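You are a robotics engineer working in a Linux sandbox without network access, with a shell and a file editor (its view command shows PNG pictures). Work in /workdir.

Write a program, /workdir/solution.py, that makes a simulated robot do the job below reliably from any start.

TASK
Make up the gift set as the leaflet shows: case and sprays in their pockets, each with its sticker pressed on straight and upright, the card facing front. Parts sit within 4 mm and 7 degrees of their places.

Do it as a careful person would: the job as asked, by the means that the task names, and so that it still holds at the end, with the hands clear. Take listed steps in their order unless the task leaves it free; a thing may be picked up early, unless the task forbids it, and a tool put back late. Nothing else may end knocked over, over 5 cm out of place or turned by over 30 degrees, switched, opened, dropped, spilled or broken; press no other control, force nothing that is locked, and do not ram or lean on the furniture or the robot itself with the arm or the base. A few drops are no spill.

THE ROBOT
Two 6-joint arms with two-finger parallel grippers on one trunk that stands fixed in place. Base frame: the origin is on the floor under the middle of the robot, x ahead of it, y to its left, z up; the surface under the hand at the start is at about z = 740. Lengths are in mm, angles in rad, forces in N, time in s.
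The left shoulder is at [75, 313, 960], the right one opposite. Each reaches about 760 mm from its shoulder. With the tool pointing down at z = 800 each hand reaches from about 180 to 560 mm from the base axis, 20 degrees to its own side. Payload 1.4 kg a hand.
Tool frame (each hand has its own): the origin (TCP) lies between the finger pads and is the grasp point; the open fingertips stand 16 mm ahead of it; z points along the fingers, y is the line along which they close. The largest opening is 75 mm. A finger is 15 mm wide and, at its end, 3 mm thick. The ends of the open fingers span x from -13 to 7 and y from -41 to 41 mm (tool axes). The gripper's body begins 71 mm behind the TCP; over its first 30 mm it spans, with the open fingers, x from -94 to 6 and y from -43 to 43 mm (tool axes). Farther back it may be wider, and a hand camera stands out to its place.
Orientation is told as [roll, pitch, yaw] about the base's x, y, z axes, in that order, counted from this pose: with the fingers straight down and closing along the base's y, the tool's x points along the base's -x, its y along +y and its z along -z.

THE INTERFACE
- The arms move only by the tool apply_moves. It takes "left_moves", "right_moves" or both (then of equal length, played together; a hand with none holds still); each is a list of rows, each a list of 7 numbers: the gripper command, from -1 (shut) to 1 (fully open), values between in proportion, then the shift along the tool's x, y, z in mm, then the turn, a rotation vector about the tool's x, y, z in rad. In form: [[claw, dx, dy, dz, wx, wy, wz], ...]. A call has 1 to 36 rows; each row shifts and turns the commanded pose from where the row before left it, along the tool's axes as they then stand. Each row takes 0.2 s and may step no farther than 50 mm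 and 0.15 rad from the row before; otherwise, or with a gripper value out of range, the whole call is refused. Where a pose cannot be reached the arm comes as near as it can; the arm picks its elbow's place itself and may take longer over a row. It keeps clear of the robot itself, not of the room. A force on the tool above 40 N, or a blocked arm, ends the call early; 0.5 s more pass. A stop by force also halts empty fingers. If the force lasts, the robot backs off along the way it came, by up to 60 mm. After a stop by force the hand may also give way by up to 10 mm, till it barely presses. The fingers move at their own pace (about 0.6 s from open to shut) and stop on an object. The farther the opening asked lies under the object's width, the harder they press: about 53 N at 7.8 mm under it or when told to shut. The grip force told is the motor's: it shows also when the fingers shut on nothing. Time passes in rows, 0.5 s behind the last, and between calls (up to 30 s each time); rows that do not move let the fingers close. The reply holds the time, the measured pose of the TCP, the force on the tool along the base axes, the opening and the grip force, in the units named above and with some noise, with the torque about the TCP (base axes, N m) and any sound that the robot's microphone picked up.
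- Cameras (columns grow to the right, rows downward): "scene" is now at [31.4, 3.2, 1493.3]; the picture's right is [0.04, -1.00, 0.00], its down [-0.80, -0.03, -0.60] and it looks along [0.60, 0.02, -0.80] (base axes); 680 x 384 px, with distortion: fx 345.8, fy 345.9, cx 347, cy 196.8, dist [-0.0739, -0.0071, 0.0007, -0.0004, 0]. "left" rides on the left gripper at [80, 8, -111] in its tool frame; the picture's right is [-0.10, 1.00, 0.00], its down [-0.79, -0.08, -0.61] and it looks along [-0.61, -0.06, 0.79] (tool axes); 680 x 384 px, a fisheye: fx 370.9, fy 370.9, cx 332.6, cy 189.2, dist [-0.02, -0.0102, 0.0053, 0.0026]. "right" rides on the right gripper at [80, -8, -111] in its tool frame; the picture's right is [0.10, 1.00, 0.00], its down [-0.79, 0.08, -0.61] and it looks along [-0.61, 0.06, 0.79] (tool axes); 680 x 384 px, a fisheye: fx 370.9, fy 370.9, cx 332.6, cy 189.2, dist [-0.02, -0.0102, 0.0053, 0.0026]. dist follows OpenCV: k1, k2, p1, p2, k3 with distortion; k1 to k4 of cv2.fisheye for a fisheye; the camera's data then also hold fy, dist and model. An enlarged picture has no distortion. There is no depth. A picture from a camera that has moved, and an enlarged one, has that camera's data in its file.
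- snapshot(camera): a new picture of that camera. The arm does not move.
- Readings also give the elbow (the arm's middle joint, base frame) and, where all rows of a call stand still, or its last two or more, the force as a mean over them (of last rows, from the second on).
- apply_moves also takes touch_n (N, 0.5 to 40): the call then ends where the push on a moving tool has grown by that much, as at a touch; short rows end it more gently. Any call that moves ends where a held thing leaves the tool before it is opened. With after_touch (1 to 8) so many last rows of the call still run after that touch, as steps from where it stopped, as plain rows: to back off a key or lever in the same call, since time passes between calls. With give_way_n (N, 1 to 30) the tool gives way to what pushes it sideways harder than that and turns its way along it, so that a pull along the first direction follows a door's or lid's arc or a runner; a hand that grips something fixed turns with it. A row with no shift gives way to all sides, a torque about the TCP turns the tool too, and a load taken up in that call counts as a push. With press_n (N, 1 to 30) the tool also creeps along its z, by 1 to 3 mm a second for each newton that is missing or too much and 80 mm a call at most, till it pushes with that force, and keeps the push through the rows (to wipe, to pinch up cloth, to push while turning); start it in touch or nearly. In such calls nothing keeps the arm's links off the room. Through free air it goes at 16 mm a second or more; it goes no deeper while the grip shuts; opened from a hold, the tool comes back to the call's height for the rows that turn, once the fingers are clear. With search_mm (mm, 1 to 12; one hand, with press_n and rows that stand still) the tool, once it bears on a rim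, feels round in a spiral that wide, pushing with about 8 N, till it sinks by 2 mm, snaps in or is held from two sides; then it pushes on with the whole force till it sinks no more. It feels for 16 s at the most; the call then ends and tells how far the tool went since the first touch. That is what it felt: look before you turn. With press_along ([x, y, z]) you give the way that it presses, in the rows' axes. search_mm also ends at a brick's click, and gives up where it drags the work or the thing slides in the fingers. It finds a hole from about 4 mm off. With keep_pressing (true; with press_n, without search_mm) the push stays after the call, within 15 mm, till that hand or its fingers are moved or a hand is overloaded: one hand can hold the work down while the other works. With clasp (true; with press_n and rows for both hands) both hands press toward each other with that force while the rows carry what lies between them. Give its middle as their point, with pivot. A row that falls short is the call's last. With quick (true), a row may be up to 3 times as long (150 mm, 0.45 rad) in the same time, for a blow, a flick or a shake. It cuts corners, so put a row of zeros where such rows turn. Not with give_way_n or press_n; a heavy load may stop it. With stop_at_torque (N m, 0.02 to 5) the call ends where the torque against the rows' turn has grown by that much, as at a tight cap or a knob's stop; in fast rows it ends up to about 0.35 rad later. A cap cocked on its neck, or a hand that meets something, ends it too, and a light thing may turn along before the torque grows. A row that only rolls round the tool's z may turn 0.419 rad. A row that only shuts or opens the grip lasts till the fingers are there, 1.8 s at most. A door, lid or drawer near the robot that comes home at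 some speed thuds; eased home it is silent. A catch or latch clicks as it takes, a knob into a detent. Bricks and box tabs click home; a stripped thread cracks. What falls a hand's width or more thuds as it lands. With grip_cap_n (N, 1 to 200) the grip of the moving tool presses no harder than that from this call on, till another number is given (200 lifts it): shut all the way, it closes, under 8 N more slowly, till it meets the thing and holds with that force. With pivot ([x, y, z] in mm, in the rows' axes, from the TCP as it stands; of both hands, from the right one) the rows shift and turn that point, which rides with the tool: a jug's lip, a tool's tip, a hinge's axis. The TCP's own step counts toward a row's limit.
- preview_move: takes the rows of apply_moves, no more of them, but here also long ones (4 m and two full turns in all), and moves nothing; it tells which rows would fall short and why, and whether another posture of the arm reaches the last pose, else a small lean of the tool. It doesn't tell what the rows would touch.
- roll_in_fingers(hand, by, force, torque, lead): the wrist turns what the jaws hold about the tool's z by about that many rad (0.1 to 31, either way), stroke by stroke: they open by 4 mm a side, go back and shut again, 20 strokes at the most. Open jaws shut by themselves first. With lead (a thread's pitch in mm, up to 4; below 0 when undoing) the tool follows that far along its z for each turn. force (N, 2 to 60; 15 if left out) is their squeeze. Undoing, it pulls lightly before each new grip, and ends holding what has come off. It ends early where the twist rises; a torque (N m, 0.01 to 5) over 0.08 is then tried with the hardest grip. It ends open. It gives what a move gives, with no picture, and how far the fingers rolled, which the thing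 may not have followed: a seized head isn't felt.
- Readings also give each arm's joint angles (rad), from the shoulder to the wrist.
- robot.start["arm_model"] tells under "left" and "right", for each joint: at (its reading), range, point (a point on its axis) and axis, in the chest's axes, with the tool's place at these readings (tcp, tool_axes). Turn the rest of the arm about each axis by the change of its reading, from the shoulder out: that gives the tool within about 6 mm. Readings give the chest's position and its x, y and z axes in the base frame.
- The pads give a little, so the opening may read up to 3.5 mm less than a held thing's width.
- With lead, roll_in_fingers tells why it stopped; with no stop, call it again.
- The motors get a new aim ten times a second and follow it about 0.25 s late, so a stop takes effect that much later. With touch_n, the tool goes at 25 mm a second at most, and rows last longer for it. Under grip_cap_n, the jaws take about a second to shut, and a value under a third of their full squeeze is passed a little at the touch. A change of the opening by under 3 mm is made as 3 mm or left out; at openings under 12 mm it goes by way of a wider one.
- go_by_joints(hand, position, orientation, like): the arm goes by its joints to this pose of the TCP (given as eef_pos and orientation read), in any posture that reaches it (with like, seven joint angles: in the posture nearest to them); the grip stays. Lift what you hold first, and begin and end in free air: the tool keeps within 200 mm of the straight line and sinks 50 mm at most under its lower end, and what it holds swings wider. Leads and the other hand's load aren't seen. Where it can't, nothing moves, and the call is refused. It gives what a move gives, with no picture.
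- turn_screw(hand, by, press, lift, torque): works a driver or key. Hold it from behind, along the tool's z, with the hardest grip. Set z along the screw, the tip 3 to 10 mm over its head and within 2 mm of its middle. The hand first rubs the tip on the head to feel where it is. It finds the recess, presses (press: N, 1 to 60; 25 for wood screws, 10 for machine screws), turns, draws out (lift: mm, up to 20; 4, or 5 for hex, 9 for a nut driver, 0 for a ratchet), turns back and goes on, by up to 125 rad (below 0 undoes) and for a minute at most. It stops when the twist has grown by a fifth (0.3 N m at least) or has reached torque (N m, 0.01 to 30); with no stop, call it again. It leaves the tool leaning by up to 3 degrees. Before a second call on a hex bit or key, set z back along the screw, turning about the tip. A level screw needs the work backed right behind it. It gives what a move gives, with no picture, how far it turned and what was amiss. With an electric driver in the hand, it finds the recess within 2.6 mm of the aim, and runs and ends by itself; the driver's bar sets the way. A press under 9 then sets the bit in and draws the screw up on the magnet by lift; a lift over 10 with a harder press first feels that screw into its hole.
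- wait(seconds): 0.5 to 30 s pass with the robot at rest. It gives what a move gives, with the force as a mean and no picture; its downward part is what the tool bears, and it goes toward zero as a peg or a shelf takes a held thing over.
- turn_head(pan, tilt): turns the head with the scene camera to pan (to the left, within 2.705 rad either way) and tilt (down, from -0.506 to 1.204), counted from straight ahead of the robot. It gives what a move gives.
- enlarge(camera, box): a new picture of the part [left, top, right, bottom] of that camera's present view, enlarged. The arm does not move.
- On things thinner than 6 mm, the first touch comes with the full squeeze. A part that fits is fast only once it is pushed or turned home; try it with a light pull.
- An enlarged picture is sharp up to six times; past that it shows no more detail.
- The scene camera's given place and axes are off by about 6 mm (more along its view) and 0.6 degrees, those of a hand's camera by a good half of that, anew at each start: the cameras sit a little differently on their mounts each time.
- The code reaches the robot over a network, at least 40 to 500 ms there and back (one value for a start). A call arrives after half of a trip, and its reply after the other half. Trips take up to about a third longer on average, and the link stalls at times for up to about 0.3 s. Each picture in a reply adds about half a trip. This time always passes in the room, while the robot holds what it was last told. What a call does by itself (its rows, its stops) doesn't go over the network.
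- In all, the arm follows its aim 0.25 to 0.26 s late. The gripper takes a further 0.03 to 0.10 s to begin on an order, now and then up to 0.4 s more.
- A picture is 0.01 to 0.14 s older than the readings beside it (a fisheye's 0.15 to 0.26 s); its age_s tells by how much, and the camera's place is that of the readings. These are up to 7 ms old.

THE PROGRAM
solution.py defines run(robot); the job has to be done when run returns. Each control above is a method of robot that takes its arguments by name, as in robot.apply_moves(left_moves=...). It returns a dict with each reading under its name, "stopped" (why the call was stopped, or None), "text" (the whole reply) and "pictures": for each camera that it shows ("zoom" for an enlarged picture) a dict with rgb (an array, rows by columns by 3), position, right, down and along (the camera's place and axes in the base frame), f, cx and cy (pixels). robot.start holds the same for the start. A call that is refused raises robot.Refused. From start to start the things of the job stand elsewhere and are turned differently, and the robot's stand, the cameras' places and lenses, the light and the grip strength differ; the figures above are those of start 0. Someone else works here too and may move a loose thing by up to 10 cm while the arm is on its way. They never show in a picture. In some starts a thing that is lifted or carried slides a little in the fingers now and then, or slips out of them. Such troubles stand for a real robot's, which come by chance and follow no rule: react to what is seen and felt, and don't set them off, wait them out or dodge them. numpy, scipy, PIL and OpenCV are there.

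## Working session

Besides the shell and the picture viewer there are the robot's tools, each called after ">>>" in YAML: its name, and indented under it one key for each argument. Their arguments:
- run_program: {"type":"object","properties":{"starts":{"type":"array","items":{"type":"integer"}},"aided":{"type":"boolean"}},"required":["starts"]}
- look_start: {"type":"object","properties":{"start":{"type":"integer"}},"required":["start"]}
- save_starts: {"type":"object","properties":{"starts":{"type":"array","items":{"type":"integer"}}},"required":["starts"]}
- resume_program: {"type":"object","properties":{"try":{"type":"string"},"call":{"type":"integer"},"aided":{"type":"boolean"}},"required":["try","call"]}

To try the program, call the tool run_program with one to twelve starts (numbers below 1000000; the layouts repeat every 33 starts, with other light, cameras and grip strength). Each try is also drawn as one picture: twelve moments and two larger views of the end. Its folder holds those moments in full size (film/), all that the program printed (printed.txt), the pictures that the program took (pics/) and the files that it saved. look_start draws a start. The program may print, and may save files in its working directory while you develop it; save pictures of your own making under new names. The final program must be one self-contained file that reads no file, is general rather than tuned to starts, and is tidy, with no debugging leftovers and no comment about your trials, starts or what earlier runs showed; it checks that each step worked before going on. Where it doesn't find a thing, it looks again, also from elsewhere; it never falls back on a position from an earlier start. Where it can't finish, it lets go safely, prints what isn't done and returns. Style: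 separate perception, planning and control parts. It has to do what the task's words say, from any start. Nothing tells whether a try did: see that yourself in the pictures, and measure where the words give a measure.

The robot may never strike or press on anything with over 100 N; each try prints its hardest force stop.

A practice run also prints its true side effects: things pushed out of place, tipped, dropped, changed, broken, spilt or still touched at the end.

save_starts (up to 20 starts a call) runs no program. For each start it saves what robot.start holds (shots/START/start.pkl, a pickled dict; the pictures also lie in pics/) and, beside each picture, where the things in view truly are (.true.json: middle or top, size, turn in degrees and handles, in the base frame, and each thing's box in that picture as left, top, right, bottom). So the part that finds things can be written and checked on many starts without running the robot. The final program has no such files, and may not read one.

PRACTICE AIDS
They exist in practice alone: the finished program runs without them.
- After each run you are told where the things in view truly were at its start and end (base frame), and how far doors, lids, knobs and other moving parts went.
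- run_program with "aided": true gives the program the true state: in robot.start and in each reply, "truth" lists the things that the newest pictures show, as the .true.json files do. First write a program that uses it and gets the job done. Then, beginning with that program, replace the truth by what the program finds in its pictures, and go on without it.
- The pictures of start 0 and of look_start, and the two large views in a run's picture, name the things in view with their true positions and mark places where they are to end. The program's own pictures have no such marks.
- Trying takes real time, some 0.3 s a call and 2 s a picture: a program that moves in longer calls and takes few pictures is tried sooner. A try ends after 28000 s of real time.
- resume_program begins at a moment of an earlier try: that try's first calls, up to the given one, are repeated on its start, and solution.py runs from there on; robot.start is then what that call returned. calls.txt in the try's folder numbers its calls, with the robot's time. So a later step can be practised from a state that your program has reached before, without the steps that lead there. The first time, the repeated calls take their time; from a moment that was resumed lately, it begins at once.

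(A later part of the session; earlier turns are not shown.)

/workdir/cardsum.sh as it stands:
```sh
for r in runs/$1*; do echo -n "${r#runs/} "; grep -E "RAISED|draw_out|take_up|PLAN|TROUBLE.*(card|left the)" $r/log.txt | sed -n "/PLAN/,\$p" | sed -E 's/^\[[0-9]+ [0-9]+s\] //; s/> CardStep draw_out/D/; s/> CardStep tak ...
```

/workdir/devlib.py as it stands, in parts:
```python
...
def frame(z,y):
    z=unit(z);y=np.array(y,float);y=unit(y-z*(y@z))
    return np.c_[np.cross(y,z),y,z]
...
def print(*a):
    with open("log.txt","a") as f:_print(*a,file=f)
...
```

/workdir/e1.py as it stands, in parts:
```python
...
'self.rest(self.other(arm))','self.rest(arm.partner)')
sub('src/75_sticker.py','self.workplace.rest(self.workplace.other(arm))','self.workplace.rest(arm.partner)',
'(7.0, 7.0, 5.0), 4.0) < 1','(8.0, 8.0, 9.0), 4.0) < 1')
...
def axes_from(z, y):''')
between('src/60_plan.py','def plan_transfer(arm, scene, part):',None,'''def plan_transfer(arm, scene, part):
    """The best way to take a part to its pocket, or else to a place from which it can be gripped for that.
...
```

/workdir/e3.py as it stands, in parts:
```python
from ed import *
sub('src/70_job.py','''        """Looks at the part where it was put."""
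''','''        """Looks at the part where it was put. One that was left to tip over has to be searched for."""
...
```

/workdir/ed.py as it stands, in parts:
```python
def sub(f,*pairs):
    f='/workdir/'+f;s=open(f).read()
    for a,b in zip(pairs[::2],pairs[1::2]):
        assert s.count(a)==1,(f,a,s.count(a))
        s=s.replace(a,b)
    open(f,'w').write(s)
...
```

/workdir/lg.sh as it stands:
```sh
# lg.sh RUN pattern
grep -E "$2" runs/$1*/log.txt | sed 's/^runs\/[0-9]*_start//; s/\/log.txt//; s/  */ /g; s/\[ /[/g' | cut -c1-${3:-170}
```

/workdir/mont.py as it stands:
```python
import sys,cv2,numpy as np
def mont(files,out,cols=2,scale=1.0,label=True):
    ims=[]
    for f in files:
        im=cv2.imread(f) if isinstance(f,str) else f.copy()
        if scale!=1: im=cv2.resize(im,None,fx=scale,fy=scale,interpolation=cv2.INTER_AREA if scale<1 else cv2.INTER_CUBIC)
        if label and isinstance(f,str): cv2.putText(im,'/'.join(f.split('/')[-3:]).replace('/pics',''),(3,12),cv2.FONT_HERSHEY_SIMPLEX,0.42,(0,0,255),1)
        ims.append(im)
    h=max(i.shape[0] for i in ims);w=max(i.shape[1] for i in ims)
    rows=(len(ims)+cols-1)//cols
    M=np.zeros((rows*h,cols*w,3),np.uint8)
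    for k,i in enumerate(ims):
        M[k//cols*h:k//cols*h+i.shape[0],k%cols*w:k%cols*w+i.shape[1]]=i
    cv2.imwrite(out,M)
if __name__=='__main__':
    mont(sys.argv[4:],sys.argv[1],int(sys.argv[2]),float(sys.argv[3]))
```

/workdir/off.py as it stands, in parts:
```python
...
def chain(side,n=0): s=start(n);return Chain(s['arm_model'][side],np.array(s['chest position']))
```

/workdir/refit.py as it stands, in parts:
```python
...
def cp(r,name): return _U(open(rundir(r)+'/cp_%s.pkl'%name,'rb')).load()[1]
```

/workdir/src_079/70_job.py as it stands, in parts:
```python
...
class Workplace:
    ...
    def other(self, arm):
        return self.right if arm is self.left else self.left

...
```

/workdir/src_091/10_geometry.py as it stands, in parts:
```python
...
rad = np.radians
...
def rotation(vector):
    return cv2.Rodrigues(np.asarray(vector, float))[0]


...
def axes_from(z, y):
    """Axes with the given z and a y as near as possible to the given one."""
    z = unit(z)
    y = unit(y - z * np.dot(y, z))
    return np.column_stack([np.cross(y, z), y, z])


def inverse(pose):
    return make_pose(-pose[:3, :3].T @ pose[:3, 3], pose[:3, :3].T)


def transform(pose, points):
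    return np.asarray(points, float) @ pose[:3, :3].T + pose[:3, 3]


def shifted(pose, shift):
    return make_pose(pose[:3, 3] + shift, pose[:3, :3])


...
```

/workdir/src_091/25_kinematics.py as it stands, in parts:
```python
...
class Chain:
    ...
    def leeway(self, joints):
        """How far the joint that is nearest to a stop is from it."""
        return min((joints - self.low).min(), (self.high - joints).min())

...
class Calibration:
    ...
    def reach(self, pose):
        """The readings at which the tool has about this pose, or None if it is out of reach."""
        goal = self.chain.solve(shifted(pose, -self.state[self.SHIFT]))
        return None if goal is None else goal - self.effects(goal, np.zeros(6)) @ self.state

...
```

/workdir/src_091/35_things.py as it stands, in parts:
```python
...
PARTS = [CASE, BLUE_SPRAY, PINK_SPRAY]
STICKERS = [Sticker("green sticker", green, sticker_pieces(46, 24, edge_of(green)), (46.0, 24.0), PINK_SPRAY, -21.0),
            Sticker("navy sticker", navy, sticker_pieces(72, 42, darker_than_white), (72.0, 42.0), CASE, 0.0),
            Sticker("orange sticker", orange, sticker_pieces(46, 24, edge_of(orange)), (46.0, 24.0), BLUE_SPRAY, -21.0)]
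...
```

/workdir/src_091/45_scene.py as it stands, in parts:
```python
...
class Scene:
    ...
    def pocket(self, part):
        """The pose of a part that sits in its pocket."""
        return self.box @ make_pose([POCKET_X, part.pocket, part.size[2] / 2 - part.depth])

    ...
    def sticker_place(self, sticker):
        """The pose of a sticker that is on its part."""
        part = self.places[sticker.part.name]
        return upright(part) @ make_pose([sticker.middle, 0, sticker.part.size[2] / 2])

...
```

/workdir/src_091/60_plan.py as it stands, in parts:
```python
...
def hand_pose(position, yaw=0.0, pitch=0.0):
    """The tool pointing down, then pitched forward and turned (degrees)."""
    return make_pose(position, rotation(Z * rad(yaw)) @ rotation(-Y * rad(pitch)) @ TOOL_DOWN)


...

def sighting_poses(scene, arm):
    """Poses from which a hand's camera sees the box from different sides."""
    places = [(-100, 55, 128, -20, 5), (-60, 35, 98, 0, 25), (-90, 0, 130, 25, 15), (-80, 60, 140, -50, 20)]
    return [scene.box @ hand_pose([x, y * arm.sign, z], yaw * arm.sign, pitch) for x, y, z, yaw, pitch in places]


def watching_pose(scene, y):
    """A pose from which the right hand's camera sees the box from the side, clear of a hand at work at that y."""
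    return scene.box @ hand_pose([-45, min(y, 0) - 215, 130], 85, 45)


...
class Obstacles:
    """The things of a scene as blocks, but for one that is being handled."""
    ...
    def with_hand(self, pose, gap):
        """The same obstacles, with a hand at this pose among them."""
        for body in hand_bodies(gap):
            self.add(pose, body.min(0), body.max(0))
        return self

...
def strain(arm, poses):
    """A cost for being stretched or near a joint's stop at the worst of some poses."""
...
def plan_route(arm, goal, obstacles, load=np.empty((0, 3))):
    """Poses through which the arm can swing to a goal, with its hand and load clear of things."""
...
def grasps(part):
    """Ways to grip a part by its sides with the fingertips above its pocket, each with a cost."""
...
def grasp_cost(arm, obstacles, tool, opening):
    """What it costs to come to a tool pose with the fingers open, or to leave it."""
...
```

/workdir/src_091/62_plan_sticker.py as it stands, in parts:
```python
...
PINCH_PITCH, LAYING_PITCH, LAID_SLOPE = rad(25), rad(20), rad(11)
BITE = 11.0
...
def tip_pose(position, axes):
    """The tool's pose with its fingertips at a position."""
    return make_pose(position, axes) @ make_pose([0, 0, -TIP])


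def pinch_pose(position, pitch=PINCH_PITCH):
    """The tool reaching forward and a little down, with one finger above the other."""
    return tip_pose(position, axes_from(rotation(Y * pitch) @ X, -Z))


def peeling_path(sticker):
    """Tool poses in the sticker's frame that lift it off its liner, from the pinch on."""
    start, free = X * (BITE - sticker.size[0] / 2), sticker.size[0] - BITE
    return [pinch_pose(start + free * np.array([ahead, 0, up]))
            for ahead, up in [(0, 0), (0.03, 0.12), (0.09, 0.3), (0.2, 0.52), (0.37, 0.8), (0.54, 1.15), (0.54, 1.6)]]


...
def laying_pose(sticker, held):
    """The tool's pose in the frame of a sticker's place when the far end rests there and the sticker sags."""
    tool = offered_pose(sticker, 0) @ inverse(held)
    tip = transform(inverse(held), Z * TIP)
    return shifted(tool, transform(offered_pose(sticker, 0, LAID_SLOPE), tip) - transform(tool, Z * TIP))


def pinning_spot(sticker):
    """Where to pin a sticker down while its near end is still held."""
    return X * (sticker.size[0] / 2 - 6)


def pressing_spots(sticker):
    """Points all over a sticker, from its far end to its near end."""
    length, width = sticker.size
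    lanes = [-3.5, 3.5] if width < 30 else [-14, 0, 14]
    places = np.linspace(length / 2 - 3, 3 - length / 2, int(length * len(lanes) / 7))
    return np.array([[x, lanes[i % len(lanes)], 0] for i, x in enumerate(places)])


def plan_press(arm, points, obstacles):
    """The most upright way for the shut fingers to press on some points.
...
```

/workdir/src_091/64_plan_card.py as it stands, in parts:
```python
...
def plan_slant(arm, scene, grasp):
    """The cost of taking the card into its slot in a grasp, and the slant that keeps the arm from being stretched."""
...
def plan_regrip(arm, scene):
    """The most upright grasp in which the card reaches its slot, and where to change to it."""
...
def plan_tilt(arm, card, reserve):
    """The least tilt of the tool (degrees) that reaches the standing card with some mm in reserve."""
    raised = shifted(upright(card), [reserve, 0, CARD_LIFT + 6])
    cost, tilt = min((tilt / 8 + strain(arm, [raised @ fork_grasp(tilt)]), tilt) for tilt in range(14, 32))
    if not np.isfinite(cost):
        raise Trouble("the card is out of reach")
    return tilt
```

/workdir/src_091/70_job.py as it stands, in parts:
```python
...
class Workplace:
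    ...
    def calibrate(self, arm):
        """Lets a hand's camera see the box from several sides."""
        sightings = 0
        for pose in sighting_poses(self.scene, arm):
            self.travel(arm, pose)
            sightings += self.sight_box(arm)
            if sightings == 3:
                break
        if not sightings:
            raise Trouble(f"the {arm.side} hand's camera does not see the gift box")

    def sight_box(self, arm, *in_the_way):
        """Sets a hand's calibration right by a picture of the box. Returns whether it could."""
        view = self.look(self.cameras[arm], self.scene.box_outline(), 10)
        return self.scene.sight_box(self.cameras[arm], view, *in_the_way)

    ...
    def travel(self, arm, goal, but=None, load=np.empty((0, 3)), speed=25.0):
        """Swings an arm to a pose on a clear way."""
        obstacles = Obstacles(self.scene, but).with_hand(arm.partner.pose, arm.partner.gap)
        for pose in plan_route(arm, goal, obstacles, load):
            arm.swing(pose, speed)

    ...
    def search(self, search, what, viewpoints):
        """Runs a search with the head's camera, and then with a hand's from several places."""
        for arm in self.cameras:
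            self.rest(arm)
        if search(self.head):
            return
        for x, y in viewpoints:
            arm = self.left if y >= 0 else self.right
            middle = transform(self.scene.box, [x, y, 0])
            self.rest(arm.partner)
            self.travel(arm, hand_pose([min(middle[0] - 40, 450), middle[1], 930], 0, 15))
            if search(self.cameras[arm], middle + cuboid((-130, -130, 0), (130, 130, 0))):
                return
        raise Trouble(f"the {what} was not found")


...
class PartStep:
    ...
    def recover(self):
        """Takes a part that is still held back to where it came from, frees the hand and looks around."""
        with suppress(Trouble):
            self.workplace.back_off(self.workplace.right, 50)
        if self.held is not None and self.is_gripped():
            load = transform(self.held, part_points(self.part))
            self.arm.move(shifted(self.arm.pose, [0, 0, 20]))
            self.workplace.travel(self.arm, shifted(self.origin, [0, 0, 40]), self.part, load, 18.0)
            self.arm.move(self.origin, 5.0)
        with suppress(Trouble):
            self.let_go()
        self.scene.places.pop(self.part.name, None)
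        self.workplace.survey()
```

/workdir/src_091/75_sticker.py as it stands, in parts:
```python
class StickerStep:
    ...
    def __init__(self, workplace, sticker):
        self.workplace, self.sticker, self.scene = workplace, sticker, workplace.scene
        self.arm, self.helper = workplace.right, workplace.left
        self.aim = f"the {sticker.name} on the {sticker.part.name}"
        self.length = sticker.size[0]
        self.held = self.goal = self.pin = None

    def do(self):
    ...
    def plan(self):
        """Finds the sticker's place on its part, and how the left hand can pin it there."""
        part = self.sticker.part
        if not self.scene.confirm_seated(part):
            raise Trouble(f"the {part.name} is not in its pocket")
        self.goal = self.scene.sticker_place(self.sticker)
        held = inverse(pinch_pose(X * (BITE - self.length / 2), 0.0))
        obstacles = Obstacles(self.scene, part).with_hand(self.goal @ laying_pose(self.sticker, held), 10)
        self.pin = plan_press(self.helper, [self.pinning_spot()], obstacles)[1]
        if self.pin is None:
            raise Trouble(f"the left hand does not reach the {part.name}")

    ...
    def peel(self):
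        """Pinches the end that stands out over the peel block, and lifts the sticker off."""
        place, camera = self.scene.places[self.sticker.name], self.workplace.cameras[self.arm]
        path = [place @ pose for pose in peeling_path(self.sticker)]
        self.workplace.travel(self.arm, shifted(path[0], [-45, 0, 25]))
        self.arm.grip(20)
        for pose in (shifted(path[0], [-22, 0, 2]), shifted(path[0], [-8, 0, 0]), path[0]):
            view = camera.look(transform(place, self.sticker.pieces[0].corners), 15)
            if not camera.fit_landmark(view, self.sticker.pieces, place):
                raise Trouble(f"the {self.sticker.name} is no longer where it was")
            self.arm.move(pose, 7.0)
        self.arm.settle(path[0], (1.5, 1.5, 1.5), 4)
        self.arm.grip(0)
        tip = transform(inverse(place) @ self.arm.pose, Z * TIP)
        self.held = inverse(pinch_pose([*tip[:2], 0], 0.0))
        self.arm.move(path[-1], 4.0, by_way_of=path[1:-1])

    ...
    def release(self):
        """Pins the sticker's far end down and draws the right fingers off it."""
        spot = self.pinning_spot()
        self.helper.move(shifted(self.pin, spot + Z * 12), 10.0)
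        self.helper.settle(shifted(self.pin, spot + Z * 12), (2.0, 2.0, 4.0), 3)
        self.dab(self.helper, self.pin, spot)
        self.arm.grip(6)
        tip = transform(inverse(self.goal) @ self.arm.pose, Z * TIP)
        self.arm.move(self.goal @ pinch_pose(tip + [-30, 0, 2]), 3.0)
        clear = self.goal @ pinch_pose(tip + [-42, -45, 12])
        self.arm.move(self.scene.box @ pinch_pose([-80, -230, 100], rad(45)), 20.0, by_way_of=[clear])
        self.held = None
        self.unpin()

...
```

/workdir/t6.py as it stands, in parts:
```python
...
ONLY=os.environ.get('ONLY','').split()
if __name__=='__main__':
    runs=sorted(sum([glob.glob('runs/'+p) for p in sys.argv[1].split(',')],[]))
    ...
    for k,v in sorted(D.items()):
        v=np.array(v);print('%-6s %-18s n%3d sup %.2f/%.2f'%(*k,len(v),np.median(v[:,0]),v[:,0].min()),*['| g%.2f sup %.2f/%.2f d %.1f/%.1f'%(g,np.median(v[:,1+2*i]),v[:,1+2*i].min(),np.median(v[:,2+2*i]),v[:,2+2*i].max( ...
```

```bash
cd /workdir && cat > reach.py <<'E'
import sys,copy
from refit import *
from multiprocessing import Pool
def shift_scene(W,s):
    sc=W.scene;d=Y*(5+s-round((sc.box[1,3]-5)/50)*50-5)
    sc.box=shifted(sc.box,d);sc.card=shifted(sc.card,d)
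    for k in sc.places: sc.places[k]=shifted(sc.places[k],d)
def el(arm,poses):
    js=[arm.calibration.reach(p) for p in poses]
    return 'X' if any(j is None for j in js) else '%.2f/%.2f'%(min(j[2] for j in js),min(arm.chain.leeway(j) for j in js))
def route(W,arm,goal,**k):
    try:
        plan_route(arm,goal,Obstacles(W.scene).with_hand(arm.partner.pose,arm.partner.gap));arm.joints=arm.calibration.reach(goal);return ''
    except Trouble: return '!'
def one(a):
    r,s=a;W=cp(r,'yellow');shift_scene(W,s);sc=W.scene;o=[]
    for arm in (W.left,W.right):
        j=arm.joints
        o.append(arm.side[0]+':'+' '.join(el(arm,[p])+route(W,arm,p) for p in sighting_poses(sc,arm)));arm.joints=j
    o.append('w:'+' '.join(el(W.right,[watching_pose(sc,y)]) for y in (0,-82)))
    for part in PARTS:
        ob=Obstacles(sc,part);c=[(grasp_cost(W.left,ob,sc.pocket(part)@g,part.size[1]+12)+k,i) for i,(g,k) in enumerate(grasps(part))]
        b=min(c);o.append('%s %.1f#%d'%(part.name[:4],b[0],b[1]));sc.places[part.name]=sc.pocket(part)
    for st in STICKERS:
        goal=sc.sticker_place(st);held=inverse(pinch_pose(X*(BITE-st.size[0]/2),0.0));lay=goal@laying_pose(st,held)
        path=[sc.places[st.name]@p for p in peeling_path(st)]
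        pin=plan_press(W.left,[pinning_spot(st)+goal[:3,3]],Obstacles(sc,st.part).with_hand(lay,10))
        spots=transform(goal,pressing_spots(st))
        pr=[plan_press(arm,spots[[0,1,-2,-1]],Obstacles(sc,st.part))[0] for arm in (W.left,W.right)]
        o.append('%s peel %s lay %s pin %s press %s'%(st.name[:3],el(W.right,path+[shifted(path[0],[-45,0,25])]),el(W.right,[lay,shifted(lay,Z*30)]),pin[0],pr))
    o.append('away '+el(W.right,[sc.box @ pinch_pose([-80, -230, 100], rad(45))]))
    try:
        g=plan_regrip(W.left,sc);o.append('slant %s'%(plan_slant(W.left,sc,g.grasp),))
    except Trouble as e: o.append(str(e))
    try: o.append('tilt %d'%plan_tilt(W.left,sc.card,0))
    except Trouble as e: o.append(str(e))
    return '%s s=%d '%(r[4:],s)+' | '.join(o).replace('0.','.')
if __name__=='__main__':
    runs=[d.split('/')[-1] for d in sorted(glob.glob('runs/091_*'))][:int(sys.argv[1])]
    with Pool(4) as P:
        for l in P.map(one,[(r,int(s)) for s in sys.argv[2:] for r in runs]): print(l)
E
nproc; time python3 reach.py 4 100 -100 -50
```

```text
2
start10007 s=100 l:1.56/.53 1.83/1.04 1.55/.59 1.74/.78 | r:X! .82/.47 X! .96/.51 | w:1.65/.84 1.65/.65 | yell .9#3 | blue 1.0#3 | pink .9#3 | gre peel 2.31/.49 lay .55/.20 pin 0 press [0, inf] | nav peel 2.10/.62 lay 1.37/.51 pin 0 press [0, 34] | ora peel 2.01/.78 lay 1.85/.57 pin 0 press [10, 20] | away 2.24/.81 | slant (np.float64(.034054328982257506), 1) | tilt 22
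start10012 s=100 l:1.54/.52 1.82/1.03 1.54/.58 1.73/.77 | r:X! .87/.52 X! 1.01/.55 | w:1.68/.79 1.67/.67 | yell .9#3 | blue 1.0#3 | pink .9#3 | gre peel 2.33/.46 lay .61/.26 pin 0 press [0, 41] | nav peel 2.13/.58 lay 1.39/.56 pin 0 press [0, 34] | ora peel 2.04/.75 lay 1.86/.62 pin 10 press [10, 20] | away 2.26/.79 | slant (np.float64(.041630473325982714), 1) | tilt 22
start10047 s=100 l:1.37/.34 1.68/.87 1.38/.41 1.59/.60 | r:X! .93/.58 X! 1.05/.58 | w:1.70/.79 1.69/.69 | yell 1.1#3 | blue 1.3#5 | pink .9#3 | gre peel 2.35/.45 lay .69/.34 pin 0 press [0, 41] | nav peel 2.15/.56 lay 1.42/.55 pin 10 press [20, 34] | ora peel 2.06/.72 lay 1.89/.61 pin 20 press [20, 20] | away 2.28/.77 | slant (np.float64(.8734988631462385), 4) | tilt 30
start10050 s=100 l:1.52/.50 1.80/1.00 1.51/.55 1.71/.74 | r:X! .91/.56 X! 1.04/.59 | w:1.71/.84 1.71/.70 | yell .9#3 | blue 1.1#4 | pink .9#3 | gre peel 2.36/.42 lay .62/.27 pin 0 press [0, 41] | nav peel 2.15/.55 lay 1.40/.50 pin 0 press [0, 34] | ora peel 2.06/.72 lay 1.87/.55 pin 10 press [10, 20] | away 2.27/.78 | slant (np.float64(.08901772808320446), 1) | tilt 23
start10007 s=-100 l:.53/.10 1.01/.63 X! 1.11/.61 | r:1.48/.47 1.76/.97 1.47/.52 1.69/.73 | w:1.47/.29 1.21/.01 | yell 2.1#8 | blue inf#0 | pink 1.2#4 | gre peel 2.39/.37 lay 2.01/.61 pin 10 press [20, 10] | nav peel 2.34/.35 lay 2.29/.48 pin 34 press [34, 0] | ora peel 2.41/.38 lay 2.56/.19 pin inf press [41, 0] | away 2.65/.41 | the card's slot is out of reach | tilt 19
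start10012 s=-100 l:.48/.07 .99/.61 X! 1.10/.60 | r:1.52/.50 1.80/1.00 1.51/.55 1.72/.76 | w:1.50/.26 1.25/.00 | yell 2.1#9 | blue inf#0 | pink 1.3#4 | gre peel 2.42/.35 lay 2.03/.65 pin 10 press [20, 10] | nav peel 2.37/.31 lay 2.32/.45 pin 34 press [34, 0] | ora peel 2.44/.34 lay 2.59/.15 pin inf press [41, 0] | away 2.67/.38 | the card's slot is out of reach | tilt 19
start10047 s=-100 l:X! .72/.37 X! .86/.37 | r:1.55/.53 1.82/1.03 1.53/.57 1.74/.78 | w:1.51/.31 1.25/.05 | yell 2.3#10 | blue inf#0 | pink 1.5#6 | gre peel 2.42/.36 lay 2.05/.64 pin 20 press [20, 10] | nav peel 2.38/.29 lay 2.33/.42 pin 41 press [41, 0] | ora peel 2.45/.32 lay 2.60/.12 pin inf press [inf, 0] | away 2.68/.37 | slant (inf, 0) | tilt 26
start10050 s=-100 l:X! .93/.57 X! 1.05/.55 | r:1.54/.54 1.81/1.03 1.52/.58 1.74/.79 | w:1.53/.27 1.28/.01 | yell 2.1#9 | blue inf#0 | pink 1.3#5 | gre peel 2.44/.33 lay 2.03/.59 pin 20 press [20, 10] | nav peel 2.38/.27 lay 2.32/.42 pin 34 press [34, 0] | ora peel 2.45/.31 lay 2.59/.12 pin inf press [41, 0] | away 2.68/.37 | the card's slot is out of reach | tilt 20
start10007 s=-50 l:.99/.31 1.31/.78 .79/.22 1.35/.70 | r:1.34/.42 1.62/.90 1.28/.43 1.58/.72 | w:1.57/.45 1.38/.18 | yell 1.6#6 | blue 2.3#10 | pink .9#3 | gre peel 2.42/.36 lay 1.78/.55 pin 0 press [0, 20] | nav peel 2.33/.36 lay 2.11/.66 pin 27 press [27, 10] | ora peel 2.36/.44 lay 2.42/.37 pin 34 press [34, 0] | away 2.60/.45 | slant (np.float64(1.9433258146721117), 1) | tilt 18
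start10012 s=-50 l:.98/.30 1.30/.77 .76/.20 1.34/.69 | r:1.38/.45 1.65/.93 1.32/.46 1.62/.75 | w:1.60/.44 1.41/.15 | yell 1.6#6 | blue 2.3#10 | pink .9#3 | gre peel 2.45/.32 lay 1.80/.60 pin 0 press [0, 20] | nav peel 2.36/.32 lay 2.13/.64 pin 27 press [27, 10] | ora peel 2.39/.41 lay 2.45/.34 pin 34 press [34, 0] | away 2.62/.43 | slant (np.float64(2.1369965463446334), 1) | tilt 18
start10047 s=-50 l:.65/.03 1.11/.58 X! 1.15/.49 | r:1.41/.48 1.68/.96 1.35/.49 1.64/.77 | w:1.61/.48 1.42/.20 | yell 1.9#8 | blue 2.9#10 | pink 1.2#4 | gre peel 2.46/.31 lay 1.82/.59 pin 10 press [20, 20] | nav peel 2.37/.30 lay 2.15/.61 pin 34 press [34, 10] | ora peel 2.40/.39 lay 2.46/.30 pin 41 press [41, 0] | away 2.64/.42 | slant (np.float64(1.52169436428143), 4) | tilt 25
start10050 s=-50 l:.92/.26 1.26/.73 .69/.15 1.30/.65 | r:1.40/.49 1.67/.96 1.33/.49 1.64/.78 | w:1.63/.45 1.44/.16 | yell 1.7#7 | blue 2.4#10 | pink 1.0#3 | gre peel 2.47/.28 lay 1.80/.54 pin 0 press [10, 20] | nav peel 2.38/.29 lay 2.14/.61 pin 27 press [27, 10] | ora peel 2.40/.38 lay 2.45/.31 pin 34 press [34, 0] | away 2.64/.42 | slant (np.float64(.8879751773849847), 2) | tilt 19
real	1m58.213s
user	3m47.368s
sys	0m0.291s
```

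```bash
cd /workdir && python3 - <<'E'
from ed import *
sub('src/60_plan.py', '''def sighting_poses(scene, arm):
    """Poses from which a hand's camera sees the box from different sides."""
    places = [(-100, 55, 128, -20, 5), (-60, 35, 98, 0, 25), (-90, 0, 130, 25, 15), (-80, 60, 140, -50, 20)]
    return [scene.box @ hand_pose([x, y * arm.sign, z], yaw * arm.sign, pitch) for x, y, z, yaw, pitch in places]
''', '''def within_reach(arm, pose):
    """The pose, shifted towards the arm's own side as far as it takes to bring it into easy reach."""
    poses = (shifted(pose, Y * arm.sign * aside) for aside in range(0, 201, 20))
    return next((pose for pose in poses if strain(arm, [pose]) < 0.5), pose)


def sighting_poses(scene, arm):
    """Poses from which a hand's camera sees the box from different sides."""
    for x, y, z, yaw, pitch in [(-100, 55, 128, -20, 5), (-60, 35, 98, 0, 25), (-90, 0, 130, 25, 15),
                                (-80, 60, 140, -50, 20)]:
        yield within_reach(arm, scene.box @ hand_pose([x, y * arm.sign, z], yaw * arm.sign, pitch))
''')
sub('src/70_job.py', '''            self.travel(arm, pose)
            sightings += self.sight_box(arm)
''', '''            with suppress(Trouble):
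                self.travel(arm, pose)
                sightings += self.sight_box(arm)
''', '''self.travel(arm, hand_pose([min(middle[0] - 40, 450), middle[1], 930], 0, 15))''',
 '''self.travel(arm, within_reach(arm, hand_pose([min(middle[0] - 40, 450), middle[1], 930], 0, 15)))''')
sub('src/62_plan_sticker.py', '''def pinch_pose(position, pitch=PINCH_PITCH):
    """The tool reaching forward and a little down, with one finger above the other."""
    return tip_pose(position, axes_from(rotation(Y * pitch) @ X, -Z))


def peeling_path(sticker):
''', '''def pinch_pose(position, skew, pitch=PINCH_PITCH):
    """The tool reaching forward and a little down, with one finger above the other, and from the right by a skew."""
    return tip_pose(position, axes_from(rotation(Y * pitch) @ X, -Z) @ rotation(-Y * skew))


def usual_hold(sticker, skew):
    """A pinched sticker's pose in the tool's frame."""
    return inverse(pinch_pose(X * (BITE - sticker.size[0] / 2), skew, 0.0))


def peeling_path(sticker, skew):
''', '''np.array([ahead, 0, up]))
''', '''np.array([ahead, 0, up]), skew)
''', '''def pinning_spot(sticker):
''', '''def plan_skew(arm, sticker, place):
    """The least skew at which the arm lays a sticker on its place without being stretched."""
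    return min(rad(np.arange(0, 21, 4)),
               key=lambda skew: skew + strain(arm, [place @ laying_pose(sticker, usual_hold(sticker, skew))]))


def pinning_spot(sticker):
''')
sub('src/75_sticker.py', '''        self.held = self.goal = self.pin = None
''', '''        self.held = self.goal = self.skew = self.pin = None
''', '''        """Finds the sticker's place on its part, and how the left hand can pin it there."""''',
'''        """Finds the sticker's place on its part, and how the hands can lay and pin it there."""''',
'''        held = inverse(pinch_pose(X * (BITE - self.length / 2), 0.0))
        obstacles = Obstacles(self.scene, part).with_hand(self.goal @ laying_pose(self.sticker, held), 10)
''', '''        self.skew = plan_skew(self.arm, self.sticker, self.goal)
        laying = self.goal @ laying_pose(self.sticker, usual_hold(self.sticker, self.skew))
        obstacles = Obstacles(self.scene, part).with_hand(laying, 10)
''', 'peeling_path(self.sticker)', 'peeling_path(self.sticker, self.skew)',
'pinch_pose([*tip[:2], 0], 0.0)', 'pinch_pose([*tip[:2], 0], self.skew, 0.0)',
'pinch_pose(tip + [-30, 0, 2])', 'pinch_pose(tip + [-30, 0, 2], self.skew)',
'pinch_pose(tip + [-42, -45, 12])', 'pinch_pose(tip + [-42, -45, 12], self.skew)',
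'pinch_pose([-80, -230, 100], rad(45))', 'pinch_pose([-80, -230, 100], 0.0, rad(45))')
sub('reach.py', "held=inverse(pinch_pose(X*(BITE-st.size[0]/2),0.0));", "sk=plan_skew(W.right,st,goal);held=usual_hold(st,sk);", "peeling_path(st)", "peeling_path(st,sk)", "rad(45))", "0.0,rad(45))", "st.name[:3],", "st.name[:3]+'%.0f'%np.degrees(sk),")
E
grep -n "pinch_pose\|peeling_path" src/*.py dev.py exp*.py | cut -c1-150; sh build.sh; python3 reach.py 3 100 50 | cut -c1-420
```

```text
src/62_plan_sticker.py:15:def pinch_pose(position, skew, pitch=PINCH_PITCH):
src/62_plan_sticker.py:22:    return inverse(pinch_pose(X * (BITE - sticker.size[0] / 2), skew, 0.0))
src/62_plan_sticker.py:25:def peeling_path(sticker, skew):
src/62_plan_sticker.py:28:    return [pinch_pose(start + free * np.array([ahead, 0, up]), skew)
src/75_sticker.py:66:        path = [place @ pose for pose in peeling_path(self.sticker, self.skew)]
src/75_sticker.py:77:        self.held = inverse(pinch_pose([*tip[:2], 0], self.skew, 0.0))
src/75_sticker.py:155:        self.arm.move(self.goal @ pinch_pose(tip + [-30, 0, 2], self.skew), 3.0)
src/75_sticker.py:156:        clear = self.goal @ pinch_pose(tip + [-42, -45, 12], self.skew)
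src/75_sticker.py:157:        self.arm.move(self.scene.box @ pinch_pose([-80, -230, 100], 0.0, rad(45)), 20.0, by_way_of=[clear])
start10007 s=100 l:1.56/.53 1.83/1.04 1.55/.59 1.74/.78 | r:.90/.23 .82/.47 .86/.22 .96/.51 | w:1.65/.84 1.65/.65 | yell .9#3 | blue 1.0#3 | pink .9#3 | gre8 peel 2.37/.42 lay 1.01/.58 pin 0 press [0, inf] | nav0 peel 2.10/.62 lay 1.37/.51 pin 0 press [0, 34] | ora0 peel 2.01/.78 lay 1.85/.57 pin 0 press [10, 20] | away 2.24/.81 | slant (np.float64(.034054328982257506), 1) | tilt 22
start10012 s=100 l:1.54/.52 1.82/1.03 1.54/.58 1.73/.77 | r:.80/.21 .87/.52 .91/.26 1.01/.55 | w:1.68/.79 1.67/.67 | yell .9#3 | blue 1.0#3 | pink .9#3 | gre8 peel 2.39/.39 lay 1.04/.63 pin 0 press [0, 41] | nav0 peel 2.13/.58 lay 1.39/.56 pin 0 press [0, 34] | ora0 peel 2.04/.75 lay 1.86/.62 pin 10 press [10, 20] | away 2.26/.79 | slant (np.float64(.041630473325982714), 1) | tilt 22
start10047 s=100 l:1.37/.34 1.68/.87 1.38/.41 1.59/.60 | r:.86/.25 .93/.58 .80/.22 1.05/.58 | w:1.70/.79 1.69/.69 | yell 1.1#3 | blue 1.3#5 | pink .9#3 | gre4 peel 2.38/.41 lay .92/.55 pin 0 press [0, 41] | nav0 peel 2.15/.56 lay 1.42/.55 pin 10 press [20, 34] | ora0 peel 2.06/.72 lay 1.89/.61 pin 20 press [20, 20] | away 2.28/.77 | slant (np.float64(.8734988631462385), 4) | tilt 30
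start10007 s=50 l:1.43/.49 1.70/.97 1.38/.51 1.65/.77 | r:.83/.20 1.19/.69 .94/.26 1.24/.62 | w:1.66/.73 1.60/.50 | yell .9#3 | blue 1.3#5 | pink .9#3 | gre0 peel 2.38/.41 lay 1.16/.48 pin 0 press [0, 34] | nav0 peel 2.21/.51 lay 1.66/.55 pin 10 press [10, 27] | ora0 peel 2.16/.65 lay 2.07/.62 pin 20 press [20, 10] | away 2.39/.66 | slant (np.float64(.024825728859078012), 0) | tilt 19
start10012 s=50 l:1.41/.48 1.69/.96 1.36/.50 1.64/.76 | r:.88/.24 1.22/.72 .83/.22 1.28/.65 | w:1.69/.75 1.62/.50 | yell .9#3 | blue 1.3#5 | pink .9#3 | gre0 peel 2.41/.38 lay 1.19/.53 pin 0 press [0, 34] | nav0 peel 2.24/.47 lay 1.68/.60 pin 10 press [10, 27] | ora0 peel 2.18/.62 lay 2.09/.67 pin 20 press [20, 10] | away 2.41/.64 | slant (np.float64(.028658079363380724), 1) | tilt 20
start10047 s=50 l:1.23/.29 1.54/.80 1.19/.31 1.49/.59 | r:.94/.28 1.26/.75 .89/.26 1.31/.68 | w:1.71/.76 1.64/.54 | yell 1.3#5 | blue 1.7#6 | pink .9#3 | gre0 peel 2.42/.36 lay 1.22/.52 pin 0 press [0, 34] | nav0 peel 2.25/.45 lay 1.71/.59 pin 20 press [20, 27] | ora0 peel 2.20/.59 lay 2.11/.66 pin 27 press [27, 0] | away 2.43/.62 | slant (np.float64(.7509874338690551), 4) | tilt 27
```

>>> run_program:
  starts: [28,61,94,127]
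  aided: true

```text
start 28: the program ran to its end; ended at 954 s after 601 calls; force stops 0; side effects: none; picture: runs/095_start28/film.png
truly, at the start (base frame, mm): yellow mask case middle [507.0, 286.0, 759.0], turned 95.0 degrees; pink pocket spray middle [493.0, 476.0, 765.0], turned 52.0 degrees; blue pocket spray middle [496.0, 369.0, 765.0], turned -86.0 degrees; navy sticker middle [556.0, -160.0, 814.0], turned -90.0 degrees; green sticker middle [543.0, -220.0, 814.0], turned -90.0 degrees; orange sticker middle [543.0, -100.0, 814.0], turned -90.0 degrees; yellow greeting card middle [628.0, 390.0, 811.0], turned -90.0 degrees; pen pot middle [-15.0, 730.0, 799.0], turned 180.0 degrees; sticker peel block middle [572.0, -160.0, 781.0], turned -90.0 degrees
truly, at the end (base frame, mm): yellow mask case middle [490.0, 105.0, 774.0], turned -90.0 degrees; pink pocket spray middle [488.0, 178.0, 777.0], turned -91.0 degrees; blue pocket spray middle [489.0, 15.0, 777.0], turned -90.0 degrees; navy sticker middle [489.0, 106.0, 785.0], turned -90.0 degrees; green sticker middle [467.0, 185.0, 794.0], turned -91.0 degrees; orange sticker middle [468.0, 24.0, 794.0], turned -90.0 degrees; yellow greeting card middle [565.0, 104.0, 814.0], turned -90.0 degrees; pen pot middle [-15.0, 730.0, 799.0], turned 180.0 degrees; gift box middle [501.0, 104.0, 760.0], turned -90.0 degrees; sticker peel block middle [571.0, -160.0, 781.0], turned -90.0 degrees
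The gift set is made up.

start 61: the program ran to its end; ended at 1031 s after 608 calls; force stops 0; side effects: none; picture: runs/095_start61/film.png
truly, at the start (base frame, mm): yellow mask case middle [507.0, 286.0, 759.0], turned 95.0 degrees; pink pocket spray middle [493.0, 476.0, 765.0], turned 52.0 degrees; blue pocket spray middle [496.0, 369.0, 765.0], turned -86.0 degrees; navy sticker middle [556.0, -160.0, 814.0], turned -90.0 degrees; green sticker middle [543.0, -220.0, 814.0], turned -90.0 degrees; orange sticker middle [543.0, -100.0, 814.0], turned -90.0 degrees; yellow greeting card middle [628.0, 390.0, 811.0], turned -90.0 degrees; gift box middle [500.0, 105.0, 760.0], turned -90.0 degrees; sticker peel block middle [572.0, -160.0, 781.0], turned -90.0 degrees; gift set board middle [545.0, 105.0, 753.0], turned -90.0 degrees
truly, at the end (base frame, mm): yellow mask case middle [490.0, 105.0, 774.0], turned -90.0 degrees; pink pocket spray middle [489.0, 180.0, 777.0], turned -90.0 degrees; blue pocket spray middle [489.0, 15.0, 777.0], turned -90.0 degrees; navy sticker middle [490.0, 104.0, 785.0], turned -90.0 degrees; green sticker middle [468.0, 186.0, 794.0], turned -90.0 degrees; orange sticker middle [469.0, 23.0, 794.0], turned -90.0 degrees; yellow greeting card middle [566.0, 105.0, 814.0], turned -90.0 degrees; gift box middle [501.0, 104.0, 760.0], turned -90.0 degrees; sticker peel block middle [571.0, -159.0, 781.0], turned -90.0 degrees
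The gift set is made up.

start 94: the program ran to its end; ended at 826 s after 523 calls; force stops 0; side effects: none; picture: runs/095_start94/film.png
truly, at the start (base frame, mm): yellow mask case middle [507.0, 286.0, 759.0], turned 95.0 degrees; pink pocket spray middle [493.0, 476.0, 765.0], turned 52.0 degrees; blue pocket spray middle [496.0, 369.0, 765.0], turned -86.0 degrees; navy sticker middle [556.0, -160.0, 814.0], turned -90.0 degrees; green sticker middle [543.0, -220.0, 814.0], turned -90.0 degrees; orange sticker middle [543.0, -100.0, 814.0], turned -90.0 degrees; yellow greeting card middle [628.0, 390.0, 811.0], turned -90.0 degrees; pen pot middle [-15.0, 730.0, 799.0], turned 180.0 degrees; sticker peel block middle [572.0, -160.0, 781.0], turned -90.0 degrees
truly, at the end (base frame, mm): yellow mask case middle [490.0, 105.0, 774.0], turned -90.0 degrees; pink pocket spray middle [488.0, 178.0, 777.0], turned -91.0 degrees; blue pocket spray middle [488.0, 15.0, 777.0], turned -90.0 degrees; navy sticker middle [490.0, 105.0, 785.0], turned -90.0 degrees; green sticker middle [468.0, 186.0, 794.0], turned -91.0 degrees; orange sticker middle [466.0, 23.0, 794.0], turned -90.0 degrees; yellow greeting card middle [566.0, 105.0, 814.0], turned -90.0 degrees; pen pot middle [-15.0, 730.0, 799.0], turned 180.0 degrees; gift box middle [501.0, 104.0, 760.0], turned -90.0 degrees; sticker peel block middle [571.0, -160.0, 781.0], turned -90.0 degrees
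The gift set is made up.

start 127: the program ran to its end; ended at 965 s after 525 calls; force stops 0; side effects: none; picture: runs/095_start127/film.png
truly, at the start (base frame, mm): yellow mask case middle [507.0, 286.0, 759.0], turned 95.0 degrees; pink pocket spray middle [493.0, 476.0, 765.0], turned 52.0 degrees; blue pocket spray middle [496.0, 369.0, 765.0], turned -86.0 degrees; navy sticker middle [556.0, -160.0, 814.0], turned -90.0 degrees; green sticker middle [543.0, -220.0, 814.0], turned -90.0 degrees; orange sticker middle [543.0, -100.0, 814.0], turned -90.0 degrees; yellow greeting card middle [628.0, 390.0, 811.0], turned -90.0 degrees; pen pot middle [-15.0, 730.0, 799.0], turned 180.0 degrees; sticker peel block middle [572.0, -160.0, 781.0], turned -90.0 degrees
truly, at the end (base frame, mm): yellow mask case middle [490.0, 106.0, 774.0], turned -90.0 degrees; pink pocket spray middle [490.0, 180.0, 777.0], turned -90.0 degrees; blue pocket spray middle [490.0, 15.0, 777.0], turned -90.0 degrees; navy sticker middle [490.0, 104.0, 785.0], turned -90.0 degrees; green sticker middle [468.0, 189.0, 794.0], turned -90.0 degrees; orange sticker middle [469.0, 22.0, 794.0], turned -90.0 degrees; yellow greeting card middle [562.0, 105.0, 814.0], turned -90.0 degrees; gift box middle [501.0, 105.0, 760.0], turned -90.0 degrees; pen pot middle [-15.0, 730.0, 799.0], turned 180.0 degrees; sticker peel block middle [570.0, -160.0, 781.0], turned -90.0 degrees; gift set board middle [545.0, 105.0, 753.0], turned -90.0 degrees
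The gift set is made up.
```

```bash
cd /workdir && cp -r src src_095; sh lg.sh 095 'TROUBLE|FINAL' 230; sh cardsum.sh 095
```

```text
127:[525 959s] FINAL mask [1 1 0] y0 t0 | nav [1 -1 0] y0 t0 | blue [1 -0 0] y0 t0 | ora [1 -1 0] y0 t0 | pink [1 0 0] y0 t0 | gre [0 2 0] y0 t0 | card [-2 0 0] y0 t3
28:[139 180s] TROUBLE the left arm was stopped: stopped in row 2 (left hand): the held thing left the tool; the commanded pose is now the measured one
28:[254 332s] TROUBLE the pink spray does not go down
28:[601 952s] FINAL mask [1 1 0] y0 t0 | nav [0 2 0] y0 t0 | blue [0 0 0] y0 t0 | ora [0 2 0] y0 t0 | pink [-1 -1 0] y-1 t0 | gre [-1 -1 0] y-1 t0 | card [1 0 0] y0 t0
61:[240 338s] TROUBLE the pink spray does not go down
61:[608 1026s] FINAL mask [1 1 0] y0 t0 | nav [1 0 0] y0 t0 | blue [0 0 0] y0 t0 | ora [1 1 0] y0 t0 | pink [0 2 0] y0 t0 | gre [0 0 0] y0 t0 | card [2 1 0] y0 t1
94:[523 824s] FINAL mask [1 1 0] y0 t0 | nav [1 1 0] y0 t0 | blue [-1 0 0] y0 t0 | ora [-2 1 0] y0 t0 | pink [-1 -1 0] y-1 t0 | gre [0 0 0] y-1 t0 | card [2 1 0] y0 t1
095_start127 t26 t26 D 5.25(638,827,4) 5.5(638,827,3) T 
095_start28 t26 t26 D 0.0(634,811,3) D 5.25(639,827,5) 5.25(631,827,3) T 
095_start61 t25 t26 D 0.0(635,811,4) D 0.0(635,811,4) D 7.0(639,827,3) 7.0(633,827,3) T 
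095_start94 t26 t27 D 4.25(632,827,2) 0.0(634,811,3) D 0.0(635,811,4) D 7.0(638,827,2) 7.5(638,827,1) T 
```

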